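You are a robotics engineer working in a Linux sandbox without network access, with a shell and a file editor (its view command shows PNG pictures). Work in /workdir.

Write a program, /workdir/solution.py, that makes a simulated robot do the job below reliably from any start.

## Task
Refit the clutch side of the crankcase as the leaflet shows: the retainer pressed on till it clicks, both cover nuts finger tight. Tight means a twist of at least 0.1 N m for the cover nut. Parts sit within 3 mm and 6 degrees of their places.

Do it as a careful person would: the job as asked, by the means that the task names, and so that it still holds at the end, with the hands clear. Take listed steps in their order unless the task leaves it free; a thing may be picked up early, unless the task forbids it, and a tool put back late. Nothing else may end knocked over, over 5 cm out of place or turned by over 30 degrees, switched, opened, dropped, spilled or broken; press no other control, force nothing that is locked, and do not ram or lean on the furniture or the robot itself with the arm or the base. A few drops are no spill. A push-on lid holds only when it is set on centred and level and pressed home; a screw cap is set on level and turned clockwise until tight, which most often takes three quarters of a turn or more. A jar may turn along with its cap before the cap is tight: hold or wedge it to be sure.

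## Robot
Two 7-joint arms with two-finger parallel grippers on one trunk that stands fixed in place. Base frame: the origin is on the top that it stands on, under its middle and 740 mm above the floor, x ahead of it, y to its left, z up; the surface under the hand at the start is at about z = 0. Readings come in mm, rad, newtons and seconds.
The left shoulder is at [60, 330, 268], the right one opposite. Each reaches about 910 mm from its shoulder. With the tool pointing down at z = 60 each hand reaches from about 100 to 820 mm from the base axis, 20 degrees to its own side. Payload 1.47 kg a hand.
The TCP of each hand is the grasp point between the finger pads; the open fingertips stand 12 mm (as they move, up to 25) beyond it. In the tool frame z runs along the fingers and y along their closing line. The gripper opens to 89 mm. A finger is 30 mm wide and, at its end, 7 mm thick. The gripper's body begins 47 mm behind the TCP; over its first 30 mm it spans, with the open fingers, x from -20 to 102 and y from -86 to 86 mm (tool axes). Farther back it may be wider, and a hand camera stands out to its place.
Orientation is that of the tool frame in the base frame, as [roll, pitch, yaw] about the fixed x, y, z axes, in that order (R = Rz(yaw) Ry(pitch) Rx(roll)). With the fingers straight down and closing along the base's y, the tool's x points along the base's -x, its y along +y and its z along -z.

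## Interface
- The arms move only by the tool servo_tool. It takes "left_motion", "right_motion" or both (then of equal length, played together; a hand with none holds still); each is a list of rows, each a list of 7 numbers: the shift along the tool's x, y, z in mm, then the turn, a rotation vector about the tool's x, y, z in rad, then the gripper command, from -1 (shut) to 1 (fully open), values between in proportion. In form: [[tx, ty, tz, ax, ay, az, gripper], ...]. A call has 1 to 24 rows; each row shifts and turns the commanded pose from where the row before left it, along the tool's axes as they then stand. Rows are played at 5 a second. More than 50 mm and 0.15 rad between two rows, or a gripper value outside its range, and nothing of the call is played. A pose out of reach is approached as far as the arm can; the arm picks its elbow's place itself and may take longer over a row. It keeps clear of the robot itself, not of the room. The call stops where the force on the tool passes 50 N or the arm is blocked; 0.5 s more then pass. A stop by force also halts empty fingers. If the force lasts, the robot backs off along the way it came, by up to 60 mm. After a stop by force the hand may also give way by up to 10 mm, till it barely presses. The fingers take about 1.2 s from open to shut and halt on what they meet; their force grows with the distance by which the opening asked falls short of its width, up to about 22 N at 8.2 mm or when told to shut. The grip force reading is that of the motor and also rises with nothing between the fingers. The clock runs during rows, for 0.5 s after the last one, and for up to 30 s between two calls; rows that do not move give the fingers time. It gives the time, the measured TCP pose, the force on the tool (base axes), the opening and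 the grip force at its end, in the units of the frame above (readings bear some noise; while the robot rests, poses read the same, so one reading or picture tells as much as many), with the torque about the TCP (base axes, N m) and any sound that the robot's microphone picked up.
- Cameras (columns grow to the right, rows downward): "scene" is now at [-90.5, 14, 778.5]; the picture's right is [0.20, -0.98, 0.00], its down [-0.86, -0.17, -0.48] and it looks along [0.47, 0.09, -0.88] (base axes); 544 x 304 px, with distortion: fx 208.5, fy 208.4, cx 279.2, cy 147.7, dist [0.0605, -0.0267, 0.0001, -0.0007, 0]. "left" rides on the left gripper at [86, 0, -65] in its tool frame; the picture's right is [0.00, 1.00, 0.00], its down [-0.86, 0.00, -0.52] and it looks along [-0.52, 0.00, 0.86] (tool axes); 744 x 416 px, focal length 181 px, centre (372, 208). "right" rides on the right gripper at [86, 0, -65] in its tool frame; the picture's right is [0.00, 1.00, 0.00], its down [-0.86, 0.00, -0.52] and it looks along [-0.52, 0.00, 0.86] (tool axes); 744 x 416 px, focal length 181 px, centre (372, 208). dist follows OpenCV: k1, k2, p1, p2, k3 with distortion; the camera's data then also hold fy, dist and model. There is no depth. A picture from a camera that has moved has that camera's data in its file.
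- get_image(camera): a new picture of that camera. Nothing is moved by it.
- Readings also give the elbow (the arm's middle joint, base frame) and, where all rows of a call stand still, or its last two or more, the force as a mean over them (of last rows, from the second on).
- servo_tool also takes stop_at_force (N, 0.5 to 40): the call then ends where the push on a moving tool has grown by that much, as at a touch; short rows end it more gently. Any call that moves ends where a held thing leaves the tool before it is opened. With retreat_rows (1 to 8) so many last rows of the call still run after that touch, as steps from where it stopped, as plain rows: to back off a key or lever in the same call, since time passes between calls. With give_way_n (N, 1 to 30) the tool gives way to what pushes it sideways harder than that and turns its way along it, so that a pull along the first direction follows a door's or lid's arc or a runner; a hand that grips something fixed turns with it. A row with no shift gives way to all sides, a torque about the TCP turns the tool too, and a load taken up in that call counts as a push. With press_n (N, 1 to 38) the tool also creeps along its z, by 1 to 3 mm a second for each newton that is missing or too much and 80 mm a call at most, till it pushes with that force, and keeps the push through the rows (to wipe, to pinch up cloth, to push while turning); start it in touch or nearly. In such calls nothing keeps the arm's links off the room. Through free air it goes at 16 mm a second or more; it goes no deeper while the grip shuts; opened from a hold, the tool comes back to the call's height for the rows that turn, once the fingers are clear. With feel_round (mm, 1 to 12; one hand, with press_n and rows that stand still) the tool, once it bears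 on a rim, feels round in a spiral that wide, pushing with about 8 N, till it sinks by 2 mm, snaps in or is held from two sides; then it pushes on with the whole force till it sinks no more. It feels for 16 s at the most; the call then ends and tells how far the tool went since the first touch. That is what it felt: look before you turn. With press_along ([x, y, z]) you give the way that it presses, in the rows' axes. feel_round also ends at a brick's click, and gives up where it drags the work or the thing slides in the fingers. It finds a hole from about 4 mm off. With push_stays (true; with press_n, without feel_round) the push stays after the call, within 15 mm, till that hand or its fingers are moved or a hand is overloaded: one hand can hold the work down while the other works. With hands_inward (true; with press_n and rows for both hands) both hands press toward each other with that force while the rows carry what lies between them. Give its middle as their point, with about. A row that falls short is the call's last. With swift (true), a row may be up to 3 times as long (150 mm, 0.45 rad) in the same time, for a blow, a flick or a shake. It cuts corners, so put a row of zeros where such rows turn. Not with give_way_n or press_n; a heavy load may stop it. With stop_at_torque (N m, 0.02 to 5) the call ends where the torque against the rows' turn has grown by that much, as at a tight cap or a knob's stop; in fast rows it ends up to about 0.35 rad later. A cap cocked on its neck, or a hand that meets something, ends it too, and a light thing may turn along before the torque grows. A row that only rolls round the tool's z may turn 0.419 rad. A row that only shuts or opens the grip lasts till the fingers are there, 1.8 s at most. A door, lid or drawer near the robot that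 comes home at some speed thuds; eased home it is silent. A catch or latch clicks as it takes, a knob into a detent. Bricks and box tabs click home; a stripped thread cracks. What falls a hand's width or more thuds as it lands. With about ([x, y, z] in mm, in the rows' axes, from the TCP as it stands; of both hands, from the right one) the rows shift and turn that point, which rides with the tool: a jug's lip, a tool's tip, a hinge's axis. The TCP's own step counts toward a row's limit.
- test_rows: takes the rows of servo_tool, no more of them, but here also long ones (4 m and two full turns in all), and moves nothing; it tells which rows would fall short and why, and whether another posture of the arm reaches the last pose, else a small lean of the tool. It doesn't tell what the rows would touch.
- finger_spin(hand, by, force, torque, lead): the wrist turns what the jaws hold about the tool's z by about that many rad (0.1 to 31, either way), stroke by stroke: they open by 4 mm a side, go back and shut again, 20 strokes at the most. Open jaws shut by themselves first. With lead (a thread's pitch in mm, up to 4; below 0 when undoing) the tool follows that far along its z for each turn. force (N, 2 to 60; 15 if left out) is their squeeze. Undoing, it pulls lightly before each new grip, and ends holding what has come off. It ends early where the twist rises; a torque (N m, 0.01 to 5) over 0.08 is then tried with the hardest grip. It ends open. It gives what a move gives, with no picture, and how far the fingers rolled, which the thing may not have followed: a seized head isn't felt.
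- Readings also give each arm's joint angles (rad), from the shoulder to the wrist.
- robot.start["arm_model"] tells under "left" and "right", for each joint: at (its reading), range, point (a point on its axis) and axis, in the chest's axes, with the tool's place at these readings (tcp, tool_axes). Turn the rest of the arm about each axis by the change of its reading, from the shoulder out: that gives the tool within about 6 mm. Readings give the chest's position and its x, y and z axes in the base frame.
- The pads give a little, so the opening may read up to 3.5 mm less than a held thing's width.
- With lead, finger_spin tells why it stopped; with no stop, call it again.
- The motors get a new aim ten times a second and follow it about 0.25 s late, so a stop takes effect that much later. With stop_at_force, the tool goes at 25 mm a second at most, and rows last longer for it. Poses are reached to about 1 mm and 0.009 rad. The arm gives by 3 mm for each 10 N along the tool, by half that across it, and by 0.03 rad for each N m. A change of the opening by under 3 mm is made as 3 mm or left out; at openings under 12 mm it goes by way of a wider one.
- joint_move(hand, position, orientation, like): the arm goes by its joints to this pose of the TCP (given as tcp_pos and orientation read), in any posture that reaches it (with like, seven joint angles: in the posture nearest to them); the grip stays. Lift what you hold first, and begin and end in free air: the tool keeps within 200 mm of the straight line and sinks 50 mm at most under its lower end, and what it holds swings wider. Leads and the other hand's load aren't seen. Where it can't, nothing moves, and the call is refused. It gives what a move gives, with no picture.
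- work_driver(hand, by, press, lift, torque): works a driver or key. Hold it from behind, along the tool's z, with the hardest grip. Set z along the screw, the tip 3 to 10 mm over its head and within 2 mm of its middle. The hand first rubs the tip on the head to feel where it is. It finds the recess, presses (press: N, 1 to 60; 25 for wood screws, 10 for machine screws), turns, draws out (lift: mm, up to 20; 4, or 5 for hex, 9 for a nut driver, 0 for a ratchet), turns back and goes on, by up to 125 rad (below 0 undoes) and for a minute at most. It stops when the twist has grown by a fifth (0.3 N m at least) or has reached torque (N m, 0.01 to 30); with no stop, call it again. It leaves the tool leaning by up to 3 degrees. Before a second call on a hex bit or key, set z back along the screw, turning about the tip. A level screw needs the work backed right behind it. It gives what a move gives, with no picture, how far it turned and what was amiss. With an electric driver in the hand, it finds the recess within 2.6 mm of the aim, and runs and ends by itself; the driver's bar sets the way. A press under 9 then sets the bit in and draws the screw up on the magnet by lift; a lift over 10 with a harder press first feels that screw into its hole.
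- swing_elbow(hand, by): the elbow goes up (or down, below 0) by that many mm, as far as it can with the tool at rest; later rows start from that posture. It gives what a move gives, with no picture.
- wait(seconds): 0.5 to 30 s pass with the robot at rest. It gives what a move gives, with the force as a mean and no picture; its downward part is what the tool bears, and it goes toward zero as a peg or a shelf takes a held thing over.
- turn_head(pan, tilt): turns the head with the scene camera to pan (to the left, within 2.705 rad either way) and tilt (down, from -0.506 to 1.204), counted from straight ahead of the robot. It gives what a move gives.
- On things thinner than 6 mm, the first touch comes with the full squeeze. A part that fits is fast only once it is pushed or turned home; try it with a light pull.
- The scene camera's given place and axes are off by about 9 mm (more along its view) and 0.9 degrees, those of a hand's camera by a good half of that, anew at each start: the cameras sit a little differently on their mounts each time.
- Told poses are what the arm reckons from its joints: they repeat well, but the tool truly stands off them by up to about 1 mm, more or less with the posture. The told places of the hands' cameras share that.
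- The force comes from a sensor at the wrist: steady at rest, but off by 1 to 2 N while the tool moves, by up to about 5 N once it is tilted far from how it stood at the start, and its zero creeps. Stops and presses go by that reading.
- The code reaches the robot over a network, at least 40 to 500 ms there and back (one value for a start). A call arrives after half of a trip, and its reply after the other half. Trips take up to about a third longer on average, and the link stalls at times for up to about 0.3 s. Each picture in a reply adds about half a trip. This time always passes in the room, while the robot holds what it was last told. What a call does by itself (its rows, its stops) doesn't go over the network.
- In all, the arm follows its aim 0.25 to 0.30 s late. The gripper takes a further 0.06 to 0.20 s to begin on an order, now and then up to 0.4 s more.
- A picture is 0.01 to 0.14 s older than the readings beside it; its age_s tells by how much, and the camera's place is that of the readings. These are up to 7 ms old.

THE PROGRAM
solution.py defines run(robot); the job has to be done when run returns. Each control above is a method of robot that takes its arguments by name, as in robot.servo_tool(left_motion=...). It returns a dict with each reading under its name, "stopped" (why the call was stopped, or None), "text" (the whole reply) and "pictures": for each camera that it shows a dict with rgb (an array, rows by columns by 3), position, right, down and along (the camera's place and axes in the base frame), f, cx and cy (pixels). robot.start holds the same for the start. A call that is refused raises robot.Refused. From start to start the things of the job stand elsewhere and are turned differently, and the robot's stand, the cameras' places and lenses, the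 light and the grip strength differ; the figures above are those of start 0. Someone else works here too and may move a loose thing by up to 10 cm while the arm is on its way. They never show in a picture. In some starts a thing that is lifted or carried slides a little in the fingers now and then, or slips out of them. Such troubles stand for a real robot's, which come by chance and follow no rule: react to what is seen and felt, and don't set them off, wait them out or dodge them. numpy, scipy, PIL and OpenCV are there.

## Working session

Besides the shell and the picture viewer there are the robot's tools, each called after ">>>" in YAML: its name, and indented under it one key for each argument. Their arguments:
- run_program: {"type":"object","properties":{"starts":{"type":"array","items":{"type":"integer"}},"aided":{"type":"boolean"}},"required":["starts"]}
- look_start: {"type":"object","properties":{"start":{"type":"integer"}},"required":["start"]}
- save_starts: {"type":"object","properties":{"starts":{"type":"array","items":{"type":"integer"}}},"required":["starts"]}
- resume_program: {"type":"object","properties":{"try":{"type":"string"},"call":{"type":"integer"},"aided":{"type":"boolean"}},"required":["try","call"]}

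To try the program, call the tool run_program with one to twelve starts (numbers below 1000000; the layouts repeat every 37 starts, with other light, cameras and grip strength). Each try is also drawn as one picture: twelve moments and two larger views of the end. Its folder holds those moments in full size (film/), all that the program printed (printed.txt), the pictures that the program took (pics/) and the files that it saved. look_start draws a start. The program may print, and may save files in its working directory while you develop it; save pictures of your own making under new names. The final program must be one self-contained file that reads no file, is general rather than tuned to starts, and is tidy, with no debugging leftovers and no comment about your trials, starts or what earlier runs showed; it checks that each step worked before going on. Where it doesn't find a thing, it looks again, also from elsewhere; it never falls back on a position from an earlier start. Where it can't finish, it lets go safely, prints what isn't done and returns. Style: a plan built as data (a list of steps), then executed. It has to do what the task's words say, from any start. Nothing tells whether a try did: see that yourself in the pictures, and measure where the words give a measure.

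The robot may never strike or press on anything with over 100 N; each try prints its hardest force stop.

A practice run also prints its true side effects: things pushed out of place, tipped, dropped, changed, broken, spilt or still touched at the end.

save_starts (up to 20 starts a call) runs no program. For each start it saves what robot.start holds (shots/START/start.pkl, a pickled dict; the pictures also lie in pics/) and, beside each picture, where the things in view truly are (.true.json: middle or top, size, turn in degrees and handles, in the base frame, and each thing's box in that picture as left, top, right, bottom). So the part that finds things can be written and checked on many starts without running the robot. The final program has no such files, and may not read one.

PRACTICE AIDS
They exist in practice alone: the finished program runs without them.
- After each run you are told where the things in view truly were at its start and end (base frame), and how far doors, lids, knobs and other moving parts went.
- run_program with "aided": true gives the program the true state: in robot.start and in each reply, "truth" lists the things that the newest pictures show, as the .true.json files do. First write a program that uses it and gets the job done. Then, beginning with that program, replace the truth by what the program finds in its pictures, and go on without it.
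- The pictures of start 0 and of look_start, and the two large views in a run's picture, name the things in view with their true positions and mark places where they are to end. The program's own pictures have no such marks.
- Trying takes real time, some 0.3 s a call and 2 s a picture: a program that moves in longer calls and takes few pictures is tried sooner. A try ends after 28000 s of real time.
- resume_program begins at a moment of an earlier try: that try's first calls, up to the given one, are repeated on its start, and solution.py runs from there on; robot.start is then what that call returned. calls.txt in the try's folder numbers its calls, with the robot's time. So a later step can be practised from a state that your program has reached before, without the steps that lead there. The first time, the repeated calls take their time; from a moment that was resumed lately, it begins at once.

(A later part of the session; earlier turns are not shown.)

```bash
cd /workdir; ls; ls dev; wc -l dev/p*.py; ls runs | tail -20
```

```text
dev
pics
runs
shots
solution.py
start0
tmp
__pycache__
ba0.py
base.py
build.py
data.py
dimfit.py
dv.py
e1.py
e2.py
e3.py
e4.py
e5.py
e6.py
ed.py
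ex.py
fitcase.py
fitparts.py
fix1.py
fix10.py
fix11.py
fix2.py
fix3.py
fix4.py
fix5.py
fix6.py
fix7.py
fix8.py
fix9.py
lg.py
mont.py
off.py
p10_job.py
p1_geom.py
p2_shapes.py
p3_vision.py
p4_hand.py
p5_room.py
p6_look.py
p7_find.py
p8_bench.py
p9_grip.py
probe.py
sm.sh
t1.py
t_arm.py
t_cache.py
t_case.py
t_close.py
t_comb.py
t_common.py
t_dims.py
t_elbow.py
t_false.py
t_g.py
t_g2.py
t_h.py
t_h2.py
t_h3.py
t_h4.py
t_h5.py
t_hover.py
t_layout.py
t_map.py
t_merit.py
t_one.py
t_pad.py
t_pdims.py
t_plan.py
t_r.py
t_reg.py
t_spr.py
t_spr2.py
t_start.py
t_survey.py
t_v.py
t_w.py
t_w2.py
t_w3.py
t_w4.py
util.py
v0.py
vw.py
   485 dev/p10_job.py
   172 dev/p1_geom.py
   112 dev/p2_shapes.py
   293 dev/p3_vision.py
   217 dev/p4_hand.py
   142 dev/p5_room.py
    48 dev/p6_look.py
   235 dev/p7_find.py
   218 dev/p8_bench.py
   123 dev/p9_grip.py
     4 dev/probe.py
  2049 total
027_start94
028_start54
030_start34
031_start145
031_start248
031_start45
031_start48
031_start50
031_start66
031_start72
031_start91
032_start182
032_start37
032_start49
032_start51
032_start52
032_start55
032_start56
032_start58
033_start182
```

```bash
cd /workdir/dev; cat p9_grip.py
```

```text
from p8_bench import *
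#---
# ---------------------------------------------------------------- how to grip

LEAST_LEAN, MOST_LEAN = -0.6, 1.15           # of the tool, at the bench
LEVEL = 0.05                                 # a part that tilts less than this counts as level
DETOUR = 4.0                                 # the cost of setting a part down to grip it anew
JAW_PLAY = 14.0                              # by which the open fingers are wider than the part


@dataclass(eq=False)
class Load:
    part: Part
    held: np.ndarray                         # the part's pose in the tool's frame
    width: float

    def lean(self):
        """The tool's lean, within its limits, at which the part is nearest to level."""
        lean = self.part.righting(np.arctan2(self.held[0, 2], -self.held[2, 2]))
        return float(np.clip(lean, LEAST_LEAN, MOST_LEAN))


@dataclass(eq=False)
class Grip:
    held: np.ndarray
    width: float                             # of the part where the fingers meet it
    opening: float                           # of the fingers before they close
    spare: float                             # how much higher the fingers would still hold it
    direct: bool                             # whether the part can go straight to its seat


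def bite(part, leans, asides, depths):
    """For each grip: the share of the part's flank between the pads, and whether they reach its skirt."""
    half, foot, top = part.flanks
    radius, rim = part.skirt

    def covered(across, up, margin):
        x = np.outer(np.cos(leans), across) + np.outer(np.sin(leans), up) - asides[:, None]
        z = np.outer(np.sin(leans), across) - np.outer(np.cos(leans), up) - depths[:, None]
        return (np.abs(x) < 15 + margin) & (z < margin)

    across, up = np.meshgrid(np.linspace(-half, half, 5), (np.arange(10) - 4.5) / 10 * (top - foot))
    chord = np.linspace(-1, 1, 9) * np.sqrt(max(radius ** 2 - part.width ** 2 / 4, 0))
    skirt = covered(chord, np.full(9, rim - (foot + top) / 2), 0.9).any(1) & (radius > 0)
    return covered(across.ravel(), up.ravel(), 0).mean(1), skirt


def grips_on(part, pose):
    """Tool poses in the part's frame that grip its flanks, with their widths, spare depths and costs."""
    half, foot, top = part.flanks
    tilted = tilt_of(pose) > LEVEL
    free = not part.closing or (tilted and part.small)
    ways = heading(pose[2]) * tilted + np.arange(12) * np.pi / 12 if free else part.closing
    turns = [(way + side, lean) for way in ways for side in (np.pi / 2, -np.pi / 2) for lean in np.arange(-18, 24) * 0.15]
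    frames = np.array([pointing_down(UP * (foot + top) / 2, *turn) for turn in turns])
    world = pose @ frames
    lean, roll = np.arctan2(world[:, 2, 0], -world[:, 2, 2]), np.abs(world[:, 2, 1])
    usable = np.flatnonzero((lean > LEAST_LEAN - 0.01) & (lean < MOST_LEAN) & (roll < (0.55 if part.oblong else 0.2)))
    k, aside, depth = np.reshape(np.meshgrid(usable, (0, -5, 5, -10, 10), np.arange(-3, 11.0)), (3, -1))
    k = k.astype(int)
    against = np.array(turns)[k, 1]
    share, skirt = bite(part, against, aside, depth)
    spare = sum(bite(part, against, aside, depth - less)[0] > 0.25 for less in range(1, 8))
    widths = np.where(skirt, 2 * part.skirt[0], part.width)
    righting = part.righting(against)
    costs = (3 * (1 - share) + np.abs(aside) / 8 + 1.2 * np.abs(lean[k]) + 4 * roll[k] + 2 * skirt
             + 8 * np.abs(righting - np.clip(righting, LEAST_LEAN, MOST_LEAN))
             + 0.1 * np.abs(depth - (top - foot) / 2 - 1.5) + 0.8 * np.maximum(5.5 - depth - (top - foot) / 2, 0))
    keep = (share > 0.25) & (widths < 70)
    grips = frames[k][keep]
    tips = np.array([tip_reach(width) for width in widths[keep]])
    grips[:, :3, 3] += grips[:, :3, 0] * aside[keep, None] + grips[:, :3, 2] * (depth[keep] - tips)[:, None]
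    return grips, widths[keep], spare[keep], costs[keep]


@lru_cache
def touches():
    """Poses at which the shut fingertips rest on the origin, with their costs."""
    tools, costs = [], []
    for yaw, lean, roll in product(np.arange(36) * np.pi / 18, np.arange(-3, 7) * 0.2, np.arange(-2, 3) * 0.2):
        tool = pointing_down((0, 0, 0), yaw, lean) @ frame(turn=(roll, 0, 0))
        for x in [-15 * np.sign(lean)] if lean else (0, -11, 11):
            tools.append(shifted(tool, -tool[:3, :3] @ (x, -7 * np.sign(roll and tool[2, 1]), tip_reach(0))))
            costs.append(abs(x) / 15 + abs(lean) + 3 * abs(roll))
    return np.array(tools), np.array(costs)


def shoves_for(part, pose, room, shoulder):
    """Level shifts along which the part can slide, those that end most in the open first."""
    shifts = np.array([(*shift, 0) for length in (25, 45, 80, 120) for shift in polygon(length, 16)])
    way = carry(pose, part.corners) + np.linspace(0.2, 1, 12)[:, None, None, None] * shifts[:, None]
    climb = np.maximum(room.height(way) - way[..., 2] - 2, 0).mean((0, 2))
    ends = carry(pose, part.middle) + shifts[:, None] + ring_of(part.size[1] / 2 + 12, 0)
    walled = np.minimum(room.height(ends, 3), 50).mean(1)
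    cramped = np.maximum(170 - norm((ends.mean(1) - shoulder)[:, :2]), 0)
    costs = walled / 10 + norm(shifts) / 100 + 4 * climb + cramped / 15
    return np.array([shifts[k] for k in np.argsort(costs) if climb[k] < 0.7 and cramped[k] < 60][:20])


def drags(part, pose, shift, room):
    """Strokes that take the part along under the fingertips: tool poses by stage, and costs."""
    middle, heights = carry(pose, part.middle), carry(pose, part.corners)[:, 2]
    tools, costs = touches()
    tools = shifted(tools, np.r_[middle[:2], np.percentile(heights, 50 if part is PLATE else 85)])
    sunk = UP * (room.height(middle + shift) - heights.min())
    return [tools, shifted(tools, shift / 2), shifted(tools, shift + sunk / 2)], costs


def pushes(part, pose, shift, room):
    """Strokes that push the part from behind, with the fingertips on the ground; likewise."""
    middle, corners = carry(pose, part.middle), carry(pose, part.corners)
    way, across = shift / norm(shift), np.cross(UP, shift) / norm(shift)
    tools, costs = (np.concatenate([each] * 3) for each in touches())
    tips, aside = carry_all(tools, finger_points(0)), np.repeat((0, -5, 5), len(tools) // 3)
    low = tips[..., 2] < min(np.ptp(corners[:, 2]), 8)
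    lead = np.where(tips[..., 2] < np.ptp(corners[:, 2]), tips @ way, 0).max(1)
    starts = (middle - np.outer(lead + ((middle - corners) @ way).max() + 3, way)
              + np.outer(aside - (tips @ across * low).sum(1) / low.sum(1), across)) * (1, 1, 0)
    spots = starts + np.linspace(0, 1, 6)[:, None, None] * shift
    heights = spots[..., 2] = np.array([1 - room.gap(tips + spot[:, None], 0) for spot in spots])
    bites = (heights[0] < corners[:, 2].max() - min(4, part.size[2] / 4)) & (heights[0] > corners[:, 2].min() - 8)
    smooth = (np.diff(heights, axis=0) < 0.5).all(0)
    return [shifted(tools, spot) for spot in spots], np.where(bites & smooth, costs + lead / 15 + np.abs(aside) / 5, np.inf)
```

```bash
cd /workdir/dev; cat p10_job.py
```

```text
from p9_grip import *
#---
# ---------------------------------------------------------------- the job

@dataclass(eq=False)
class Step:
    name: str
    part: Part
    seat: tuple                              # where the part's foot belongs, on the crankcase
    entry: float                             # the foot's height where it meets the shaft or stud
    finish: str                              # "slide", "click" or "screw"
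    feeler: tuple                            # where (x), how far open and how high the fingers feel it
    engaged: float = 0.0                     # a height of the foot below which nothing can catch it
    drop: float = 0.0                        # how far above its seat it may be let go
    keyed: bool = False                      # whether it has to be turned like the part before it


PLAN = [
    Step("needle bearing on the shaft", BEARING, (0, 0, 66.3), 84.5, "slide", (0, 13, 81), 76),
    Step("clutch drum on the bearing", DRUM, (0, 0, 55), 71, "slide", (0, 32, 69), 65),
    Step("rim sprocket on the splines", SPROCKET, (0, 0, 69), 84.5, "slide", (0, 29, 78), 76.5, keyed=True),
    Step("retainer pressed on", RETAINER, (0, 0, 81), 84.5, "click", (0, 0, 91)),
    Step("side plate on the studs", PLATE, (90, 0, 70), 103, "slide", (90, 33, 72), 87, drop=9),
    Step("cover on the studs", COVER, (0, 0, 72), 103, "slide", (90, 24, 95), 84),
    Step("first cover nut tight", NUT, (STUDS[0], 0, 95), 103, "screw", (STUDS[0], 9, 107)),
    Step("second cover nut tight", NUT, (STUDS[1], 0, 95), 103, "screw", (STUDS[1], 9, 107)),
]
MOST_TRIES = 8
THREAD_PITCH = 1.25
TWISTS = (0.15,) * 4 + (0.125,) * 4          # N m; the lesser is for a grip that slips at the greater


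def step_before(step):
    return PLAN[PLAN.index(step) - 1] if step is not PLAN[0] else None


class Fitter:
    def __init__(self, robot, bench):
        self.robot, self.bench, self.room = robot, bench, bench.room
        self.fitted = {}                     # by step: the pose of its part
        self.tries = dict.fromkeys(PLAN, 0)
        self.failed = []                     # tool poses at which a grip came to nothing
        self.shoved = []                     # a step for each time that its part was shoved
        self.doubted = None                  # a step whose part may have been disturbed since
        self.rejected = None                 # a step whose part has failed its check
        self.stuck = None                    # a step whose part has withstood a pull

    @property
    def hand(self):
        return self.bench.hand

    # ------------------------------------------------------------ picking up and setting down

    def seats(self, step):
        """All poses at which the step's part is at home."""
        case, period = self.bench.case, step.part.period
        if step.part is NUT or not period:
            period = np.pi / 12
        turn = heading(self.fitted[step_before(step)][:, 0]) - heading(case[:, 0]) if step.keyed else 0
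        return np.array([case @ frame(step.seat, UP * (turn + yaw)) for yaw in np.arange(0, 6.28, period)])

    def seat_efforts(self, step, grips):
        """For each grip and each seat, how hard it is to set the part there."""
        tools = (self.seats(step)[None] @ grips[:, None]).reshape(-1, 4, 4)
        efforts = self.room.without(step).effort(self.hand, tools, [step.part.width + 9], -step.drop - 1)
        return efforts.reshape(len(grips), -1)

    def can_reach(self, tool, above, opening=None, then=()):
        route = self.room.route(self.hand, shifted(tool, above * UP), opening)
        return route is not None and self.hand.can_follow(route, tool, *then)

    def grips(self, step, pose, direct):
        """The grips that keep clear of everything, the best first."""
        hand, room, part = self.hand, self.room.without(step), step.part
        grips, widths, spares, costs = grips_on(part, pose)
        tools = pose @ grips
        direct = direct & (widths == part.width) & (part.oblong or (tilt_of(pose) < LEVEL) & (grips[:, 2, 2] < -0.999))
        costs += hand.strain(tools)
        for failed in self.failed:
            costs += 1.5 * (norm(tools[:, :3, 3] - failed[:3, 3]) < 25) * (tools[:, :3, 1] @ failed[:3, 1]) ** 8
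        order = np.argsort(costs + DETOUR * ~direct)[:np.isfinite(costs).sum()]
        least = -3 if self.lies_flat(part, pose) else 1.2
        for first in range(0, len(order), 1200):
            batch = order[first:first + 1200]
            efforts = np.full((len(batch), 2), np.inf)
            for width in np.unique(widths[batch]):
                same = widths[batch] == width
                for narrow in (0, 1):
                    openings = width + 2, width + JAW_PLAY / (1 + narrow)
                    efforts[same, narrow] = room.effort(hand, tools[batch[same]], openings, least) + narrow
            total, later = costs[batch] + efforts.min(1), np.full(len(batch), np.inf)
            hopeful = [k for k in np.argsort(total) if direct[batch[k]] and np.isfinite(total[k])][:300]
            if hopeful:
                later[hopeful] = self.seat_efforts(step, grips[batch[hopeful]]).min(1)
            total += np.where(np.isfinite(later), later, DETOUR + later.min(initial=DETOUR))
            for k in unlike(tools[batch], total, 10):
                best = batch[k]
                opening = widths[best] + JAW_PLAY / (1 + efforts[k].argmin())
                log("  grip?", "cost %.2f" % total[k], "lean %.2f" % Load(part, inverse(grips[best]), 0).lean(), "tool", self.bench.say(tools[best]), "held", inverse(grips[best])[:3, 3], "open", opening, "later %.1f" % later[k])  #dbg
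                yield Grip(inverse(grips[best]), widths[best], opening, spares[best], later[k] < np.inf)

    def choose_grip(self, step, pose, direct):
        """The best grip that the arm can get to, if there is any."""
        grips = self.grips(step, pose, direct)
        return next((grip for grip in grips if self.can_reach(pose @ inverse(grip.held), 35, grip.opening)), None)

    def fetch(self, step, pose):
        """Has the other hand bring a part into the open, if it can get at it."""
        bench = self.bench
        if norm((pose[:3, 3] - bench.helper.shoulder)[:2]) > 760:
            return False
        bench.work_with(bench.helper, pose[:3, 3])
        if grip := self.choose_grip(step, pose, False):
            self.take_hold(step, pose, [], grip)
            self.lift_off(step)
            self.set_down(step)
        moved = grip is not None or self.shove(step, pose)
        bench.work_with(bench.worker)
        return moved

    def shove(self, step, pose):
        """Slides a cornered part with the shut fingertips to where there is room to grip it."""
        hand, room, part = self.hand, self.room.without(step), step.part
        push_first = (tilt_of(pose) > LEVEL) != self.shoved.count(step) % 2
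        shifts = shoves_for(part, pose, room, self.bench.worker.shoulder)
        for strokes, shift in product((pushes, drags) if push_first else (drags, pushes), shifts):
            stages, costs = strokes(part, pose, shift, room)
            costs = costs.copy()
            for stage in stages:
                open_yet = np.isfinite(costs)
                costs[open_yet] += room.effort(hand, stage[open_yet], [0], 0) * 3 / len(stages)
            middle = carry(pose, part.middle) + shift
            end = part.resting(np.r_[middle[:2], room.height(middle)], UP * heading(pose[:, 0]))
            log("  shove?", strokes.__name__, shift @ self.bench.case[:3, :3], np.isfinite(costs).sum())  #dbg
            if not np.isfinite(costs).any() or not next(self.grips(step, end, False), None):
                continue
            for k in unlike(stages[0], costs, 6):
                if self.can_reach(stages[0][k], 30, 0, then=[stages[-1][k]]):
                    log("  shove", strokes.__name__, self.bench.say(stages[0][k]), shift @ self.bench.case[:3, :3])  #dbg
                    self.room.travel(hand, shifted(stages[0][k], 30 * UP), 0, rest=4)
                    hand.sink(shifted(stages[0][k], -8 * UP), 2.5)
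                    self.press(4, shifted(hand.pose, shift), stop_at_force=15)
                    hand.rise(30, step=8)
                    self.shoved.append(step)
                    self.bench.lay(step, end)
                    return True
        return False

    def lies_flat(self, part, pose):
        """Whether it is the thin plate with no room for the fingertips under its edge."""
        corners = carry(pose, part.corners)
        return part is PLATE and (corners[:, 2] - self.bench.ground.height(corners)).min() < 3

    def seen_again(self, part, pose, shots):
        """The pose of a resting part, corrected by a new picture, and its likeness there.
        The helper, whose camera is not calibrated, goes by what the other camera saw."""
        if self.hand is self.bench.helper:
            return pose, 1.0
        shot = self.hand.look()
        if tilt_of(pose) < LEVEL:
            seen = refine(part.shape, pose, [shot], (2, 2, 0, 0, 0, 0.05 * bool(part.period)))
        else:
            seen = refine(part.shape, pose, shots + [shot], (2, 2, 2, 0.05, 0.05, 0.05))
        log("  again", seen[:3, 3] - pose[:3, 3], round(likeness(part, seen, [shot]), 2))  #dbg
        return seen, likeness(part, seen, [shot])

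    def take_hold(self, step, pose, shots, grip):
        hand, bench, part = self.hand, self.bench, step.part
        self.room.travel(hand, shifted(pose @ inverse(grip.held), 35 * UP), grip.opening, rest=2)
        pose, score = self.seen_again(part, pose, shots)
        if score < 0.5 * SURE:
            raise Mishap("it is no longer where it was")
        tool, flat = pose @ inverse(grip.held), self.lies_flat(part, pose)
        self.failed.append(tool)
        if not (hand.sink(shifted(tool, 22 * UP), 4, 5) and hand.sink(shifted(tool, 8 * UP), 4, 5) and hand.sink(tool)):
            log("  touched", hand.pose[2, 3] - tool[2, 3], hand.force, "spare", grip.spare)  #dbg
            hand.rise(max(tip_reach(grip.width) - tip_reach(grip.opening), 0) + 0.4)
            if hand.pose[2, 3] - tool[2, 3] > grip.spare + 1 + 4 * flat:
                raise Mishap("something is in the fingers' way")
        if flat:
            self.press(3)
            hand.asked = 0
            self.press(3)
        hand.set_opening(0)
        log("  shut", hand.opening, hand.pose[:3, 3] - tool[:3, 3], hand.force)  #dbg
        if not part.width - 3.5 < hand.opening < grip.width + 3.5:
            hand.set_opening(grip.opening)
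            raise Mishap("the fingers missed it")
        self.failed.pop()
        across = hand.pose[:3, 1]
        pose = shifted(pose, across * ((hand.pose @ grip.held - pose)[:3, 3] @ across))
        pose = self.seen_again(part, pose, shots)[0]
        hand.load = Load(part, inverse(hand.pose) @ pose, min(hand.opening, part.width))
        log("  held", hand.load.held[:3, 3])  #dbg
        bench.lay(step, None)

    def lift_off(self, step):
        pose = self.hand.pose @ self.hand.load.held
        if not self.hand.rise(25, step=5, stop_at_force=15):
            self.bench.lay(step, pose)
            self.let_go()
            self.stuck = step
            raise Mishap("it does not come free")

    def set_down(self, step):
        """Sets the held part down level, on a bare spot where it is easy to grip."""
        hand, room, view, load = self.hand, self.room, self.bench.view, self.hand.load
        case = self.bench.case
        bare = ndimage.binary_closing(view.green, np.ones((3, 3))) & (room.height(view.points) == 0)
        clear = ndimage.distance_transform_edt(bare) * CELL
        spots = view.points[::14, ::14][clear[::14, ::14] > 30]
        shoulder = self.bench.worker.shoulder
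        out = (spots - shoulder)[:, :2]
        tools, costs = [], []
        for yaw in np.arange(12) * np.pi / 6:
            tool = pointing_down((0, 0, 0), yaw, load.lean())
            part = load.part.resting(np.zeros(3), (tool @ load.held)[:3, :3])
            tools.append(shifted(np.tile(part @ inverse(load.held), (len(spots), 1, 1)), spots))
            cells = (spots[:, None] + carry(part, load.part.hull) - view.points[0, 0]) @ case[:3, :2] / CELL
            gap = ndimage.map_coordinates(clear, np.moveaxis(cells, -1, 0), order=0).min(1)
            turn = wrap(heading(part[:, 0]) - np.arctan2(out[:, 1], out[:, 0])
                        - heading(case[:, 0]) + heading(case[:3, 3] - shoulder))
            costs.append(np.maximum(45 - gap, 0) / 10 + 9 * (gap < 4) + np.abs(norm(out) - 420) / 200
                         + norm(spots - hand.pose[:3, 3]) / 400 + norm(spots - case[:3, 3]) / 300
                         + load.part.oblong * np.abs(turn))
        tools = np.concatenate(tools)
        costs = np.concatenate(costs) + room.effort(hand, shifted(tools, 20 * UP), [FULL_OPENING], 0)
        for k in unlike(tools, costs, 15):
            if self.can_reach(tools[k], 25):
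                break
        else:
            raise Mishap("there is no place to set it down")
        room.travel(hand, shifted(tools[k], 25 * UP))
        hand.sink(shifted(tools[k], -4 * UP), 2.5)
        log("  set down", self.bench.say(hand.pose @ load.held), hand.reply["stopped"])  #dbg
        self.bench.lay(step, hand.pose @ load.held)
        self.let_go(JAW_PLAY)

    def let_go(self, play=9.0):
        self.hand.load = None
        self.hand.set_opening(self.hand.opening + play)
        self.hand.rise(30, step=8)

    # ------------------------------------------------------------ fitting

    def foot(self):
        return (self.hand.pose @ self.hand.load.held)[2, 3]

    def lower(self, height, aim=None):
        """Lowers the held part, in line with a tool pose, until it touches or its foot is this high."""
        aim = self.hand.pose if aim is None else aim
        self.hand.sink(shifted(aim, UP * (height - (aim @ self.hand.load.held)[2, 3])))
        log("  lowered", self.bench.say(self.hand.pose @ self.hand.load.held), bool(self.hand.reply["stopped"]))  #dbg

    def press(self, force, end=None, **options):
        """Presses straight down, perhaps on the way to another pose. Tells whether something clicked."""
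        way = [] if end is None else [self.hand.pose] * 2 + straight(self.hand.pose, end, 4)
        self.hand.play(way, rest=3, press_n=force, press_along=[float(x) for x in -self.hand.pose[2, :3]], **options)
        log("  press", force, options, self.bench.say(self.hand.pose @ (self.hand.load.held if self.hand.load else np.eye(4))), self.hand.reply["stopped"], [x for x in self.hand.reply["text"].split("\n") if "heard" in x or "went" in x])  #dbg
        return "snap" in self.hand.reply["text"] or "click" in self.hand.reply["text"]

    def line_up(self, step):
        """Brings the held part right over its seat. Gives the tool's pose for the seat."""
        hand, load, part = self.hand, self.hand.load, step.part
        above, grip, seats = step.entry - step.seat[2] + 10, inverse(load.held), self.seats(step)
        for k in unlike(seats, self.seat_efforts(step, grip[None])[0], 8):
            if self.can_reach(seats[k] @ grip, above):
                break
        else:
            raise Mishap("the seat is out of reach with this grip")
        self.room.travel(hand, shifted(seats[k] @ grip, above * UP), rest=2)
        shot = hand.look()
        carried = hand.pose @ load.held
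        spread = (2, 2, 1, 0.02, 0.02, 0.05) if part.oblong else (2, 2, 0, 0, 0, 0.05 * bool(part.period))
        seen = refine(part.shape, carried, [shot], spread)
        case = refine(CASE, self.bench.case, [shot], (1, 1, 0, 0, 0, 0.003))
        log("  hover", "slid", (inverse(hand.pose) @ seen - load.held)[:3, 3], np.degrees(rotvec(seen @ inverse(carried))), round(likeness(part, seen, [shot]), 2), "case", (case - self.bench.case)[:3, 3], round(agreement(CASE, case, [shot])[0], 2), "open", hand.opening)  #dbg
        slid = norm(seen[:3, 3] - carried[:3, 3]) > 2.5 and not part.oblong
        if slid or likeness(part, seen, [shot]) < 0.13 - 0.02 * self.tries[step]:
            raise Mishap("it has shifted in the fingers")
        load.held = inverse(hand.pose) @ seen
        aim = case @ inverse(self.bench.case) @ seats[k] @ inverse(load.held)
        hand.sink(shifted(aim, (above - 7) * UP), 4, 5)
        return aim

    def slide(self, step, aim):
        """Lowers the part over its shaft or studs, and feels for the way in where it catches."""
        self.lower(step.seat[2] - 1, aim)
        for force, width, height in ((8, 3, step.seat[2] + step.drop + 3), (10, 4, step.engaged), (12, 5, step.engaged)):
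            if self.foot() > height:
                self.press(force, feel_round=width)
                self.lower(step.seat[2] - 1)
        if self.foot() > step.engaged:
            raise Mishap("it does not go on")
        self.let_go()

    def click(self, step, aim):
        self.lower(step.seat[2], aim)
        if not (self.press(16) or self.press(18, feel_round=3) or self.press(22, feel_round=4)):
            raise Mishap("no click was heard")
        self.let_go()

    def spin(self, way, **options):
        """Turns the nut in the fingers, clockwise if way is 1. Gives the reason if it ended early."""
        hand = self.hand
        hand.note(self.robot.finger_spin(hand=hand.name, by=31 * way, force=20, lead=THREAD_PITCH * way, **options))
        log("  spin", options, self.bench.say(hand.pose), hand.reply["stopped"], [x for x in hand.reply["text"].split("\n") if "rolled" in x or "heard" in x], hand.opening, hand.joints[6])  #dbg
        return hand.reply["stopped"]

    def screw(self, step, aim):
        """Runs the nut down until it has withstood the twist twice in a row."""
        self.lower(step.entry - 2, aim)
        self.hand.load, proofs = None, 0
        for twist in TWISTS:
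            reason = self.spin(1, torque=TWISTS[-1] if proofs else twist)
            proofs = proofs + 1 if reason and "torque asked for" in reason else 0
            if proofs == 2 or reason and not proofs:
                break
        self.let_go(6)
        if not proofs:
            raise Mishap("it did not come tight")

    def unscrew(self, step):
        hand, load = self.hand, self.hand.load
        self.bench.lay(step, hand.pose @ load.held)
        hand.load = None
        for _ in range(5):
            if self.spin(-1) or hand.opening < NUT.width + 3:
                break
        if abs(hand.opening - NUT.width) > 3:
            self.let_go(6)
            raise Mishap("it does not come off the stud")
        hand.load = load
        self.bench.lay(step, None)

    def check(self, step):
        """Looks at the fitted part and feels how high it stands."""
        hand, bench, part = self.hand, self.bench, step.part
        x, opening, top = step.feeler
        seat = self.seats(step)[0]
        self.fitted.pop(step, None)
        bench.lay(step, seat)
        yaws = heading(bench.case[:, 0]) + np.arange(0, 6.28, np.pi if part.oblong else np.pi / 6)
        tools = np.array([pointing_down(carry(bench.case, (x, 0, top + tip_reach(opening))), yaw) for yaw in yaws])
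        tool = tools[np.argmin(hand.strain(tools) + norm(tools[:, :3, 0] - hand.pose[:3, 0]) / 4)]
        self.room.travel(hand, shifted(tool, UP * (112 - top)), 60, rest=2)
        shot = hand.look()
        pose = refine(part.shape, spun(part, seat, [shot]), [shot], (1, 1, 0, 0, 0, 0.05))
        score = likeness(part, pose, [shot])
        hand.set_opening(opening)
        if hand.sink(shifted(tool, 5 * UP), 4, 5):
            hand.sink(shifted(tool, -4 * UP), 1)
        proud = hand.pose[2, 3] - tool[2, 3]
        log("  check", bench.say(pose), round(score, 2), "proud %.1f" % proud, hand.opening)  #dbg
        hand.rise(115 - top, step=10)
        if score < 0.12 or not -3 < proud < 2 or bench.is_bare_pad(part, pose, [shot]):
            self.rejected = step
            raise Mishap(f"the {part.name} does not sit right")
        self.fitted[step] = frame(seat[:3, 3], pose[:3, :3])
        bench.lay(step, None)
        bench.fix(step, part.shape, self.fitted[step], part.shape)

    def is_home(self, step, pose):
        """Whether a part that was found on the crankcase needs no more than a check."""
        seats = self.seats(step)
        near = norm(seats[0, :3, 3] - pose[:3, 3]) < 3 and np.abs(seats - pose)[:, :3, :3].max((1, 2)).min() < 0.14
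        return near and (step.finish == "slide" or step.finish == "click" and self.stuck is step)

    def pick_up(self, step, trust):
        """Takes a part for the step, setting it down and gripping it anew until it is held squarely.
        With `trust`, a part that is found at home or on its stud stays there. Tells whether it was lifted."""
        for _ in range(6):
            pose, shots = self.bench.locate(step)
            off_seat = norm((pose[:3, 3] - carry(self.bench.case, step.seat))[:2])
            at_seat = pose[2, 3] > 50 and off_seat < 15 + step.part.size[1] / 2
            on_stud = step.finish == "screw" and at_seat and off_seat < 3 and tilt_of(pose) < 0.25
            if tilt_of(pose) < LEVEL or on_stud:
                pose = frame(pose[:3, 3], UP * heading(pose[:, 0]))
            if trust and self.is_home(step, pose):
                return False
            if self.doubted and not at_seat:
                doubted, self.doubted = self.doubted, None
                self.check(doubted)
                continue
            grip = self.choose_grip(step, pose, on_stud or not at_seat)
            if grip is None or sum(norm(tool[:3, 3] - pose[:3, 3]) < 60 for tool in self.failed) > 2:
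                self.failed.clear()
                cramped = norm((pose[:3, 3] - self.hand.shoulder)[:2]) < 160
                means = (self.fetch, self.shove) if cramped else (self.shove, self.fetch)
                if not at_seat and any(move(step, pose) for move in means):
                    continue
            if grip is None:
                raise Mishap("no grip on it is in reach")
            self.take_hold(step, pose, shots, grip)
            if on_stud and trust and grip.direct:
                return False
            if on_stud:
                self.unscrew(step)
            self.lift_off(step)
            if grip.direct:
                return True
            self.set_down(step)
        raise Mishap("it could not be gripped squarely")

    def fit(self, step):
        self.bench.work_with(self.bench.worker)
        if self.hand.wound_up():
            self.regroup()
        lifted = self.pick_up(step, trust=self.rejected is not step)
        if self.hand.load:
            self.rejected = None
            aim = self.line_up(step) if lifted else self.hand.pose
            self.doubted = step_before(step)
            self.bench.loose[step] = self.seats(step)[0]
            getattr(self, step.finish)(step, aim)
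        self.check(step)
        self.doubted = None

    def regroup(self):
        self.room.regroup(self.hand, heading(self.bench.case[:3, 3] - self.hand.shoulder))

    def free_hand(self, step, afresh):
        """After a mishap: sets down what is still held, or notes where it fell, and backs off.
        With `afresh`, the arm goes back to its plainest posture."""
        hand = self.hand
        for ease in (lambda: self.lift_off(step), self.regroup, self.regroup):
            if hand.load and hand.holds() and not self.attempt(step, ease):
                self.attempt(step, lambda: self.set_down(step))
        if hand.load and not hand.holds():
            pose = hand.pose @ hand.load.held
            middle = carry(pose, step.part.middle)
            self.bench.lay(step, step.part.resting(np.r_[middle[:2], self.bench.ground.height(middle)], pose[:3, :3]))
            hand.load = None
        elif hand.load:
            load, hand.load = hand.load, None
            hand.sink(shifted(hand.pose, -hand.pose[2, 3] * UP), 2.5)
            self.bench.lay(step, hand.pose @ load.held)
            self.let_go()
        hand.rise(30, step=10)
        if afresh:
            self.attempt(step, self.regroup)

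    def attempt(self, step, action):
        """Carries out an action for the step. Gives the trouble that ended it, if there was any."""
        try:
            action()
        except (Mishap, self.robot.Refused) as trouble:
            print(f"{step.name}: {trouble}")
            return trouble
        return None


def unlike(poses, costs, most):
    """The indices of the cheapest poses, passing over those that are much like an earlier one."""
    costs = costs.copy()
    for _ in range(most):
        if not np.isfinite(costs).any():
            return
        k = costs.argmin()
        yield k
        gaps = np.abs(poses - poses[k])
        costs[(gaps[:, :3, :3].max((1, 2)) < 0.2) & (gaps[:, :3, 3].max(1) < 80)] = np.inf


def run(robot):
    bench = Bench(robot)
    try:
        bench.get_to_know(robot, PLAN)
    except (Mishap, robot.Refused) as trouble:
        print(f"Nothing is fitted: {trouble}")
        return
    fitter = Fitter(robot, bench)
    tries = fitter.tries
    while waiting := [step for step in PLAN if step not in fitter.fitted]:
        step = waiting[0]
        if tries[step] >= MOST_TRIES:
            break
        tries[step] += 1
        log("STEP", step.name, round(fitter.hand.reply["time"]))  #dbg
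        if trouble := fitter.attempt(step, lambda: fitter.fit(step)):
            fitter.attempt(step, lambda: fitter.free_hand(step, afresh=tries[step] > 1))
            tries[step] += 3 * isinstance(trouble, Lost)
    bench.hand.rise(100)
    log("END", round(fitter.hand.reply["time"]), "mem", __import__("resource").getrusage(0).ru_maxrss // 1024, "cpu", round(__import__("time").process_time()))  #dbg
    print("Not done: " + "; ".join(step.name for step in waiting) if waiting else "All is fitted and checked.")
```

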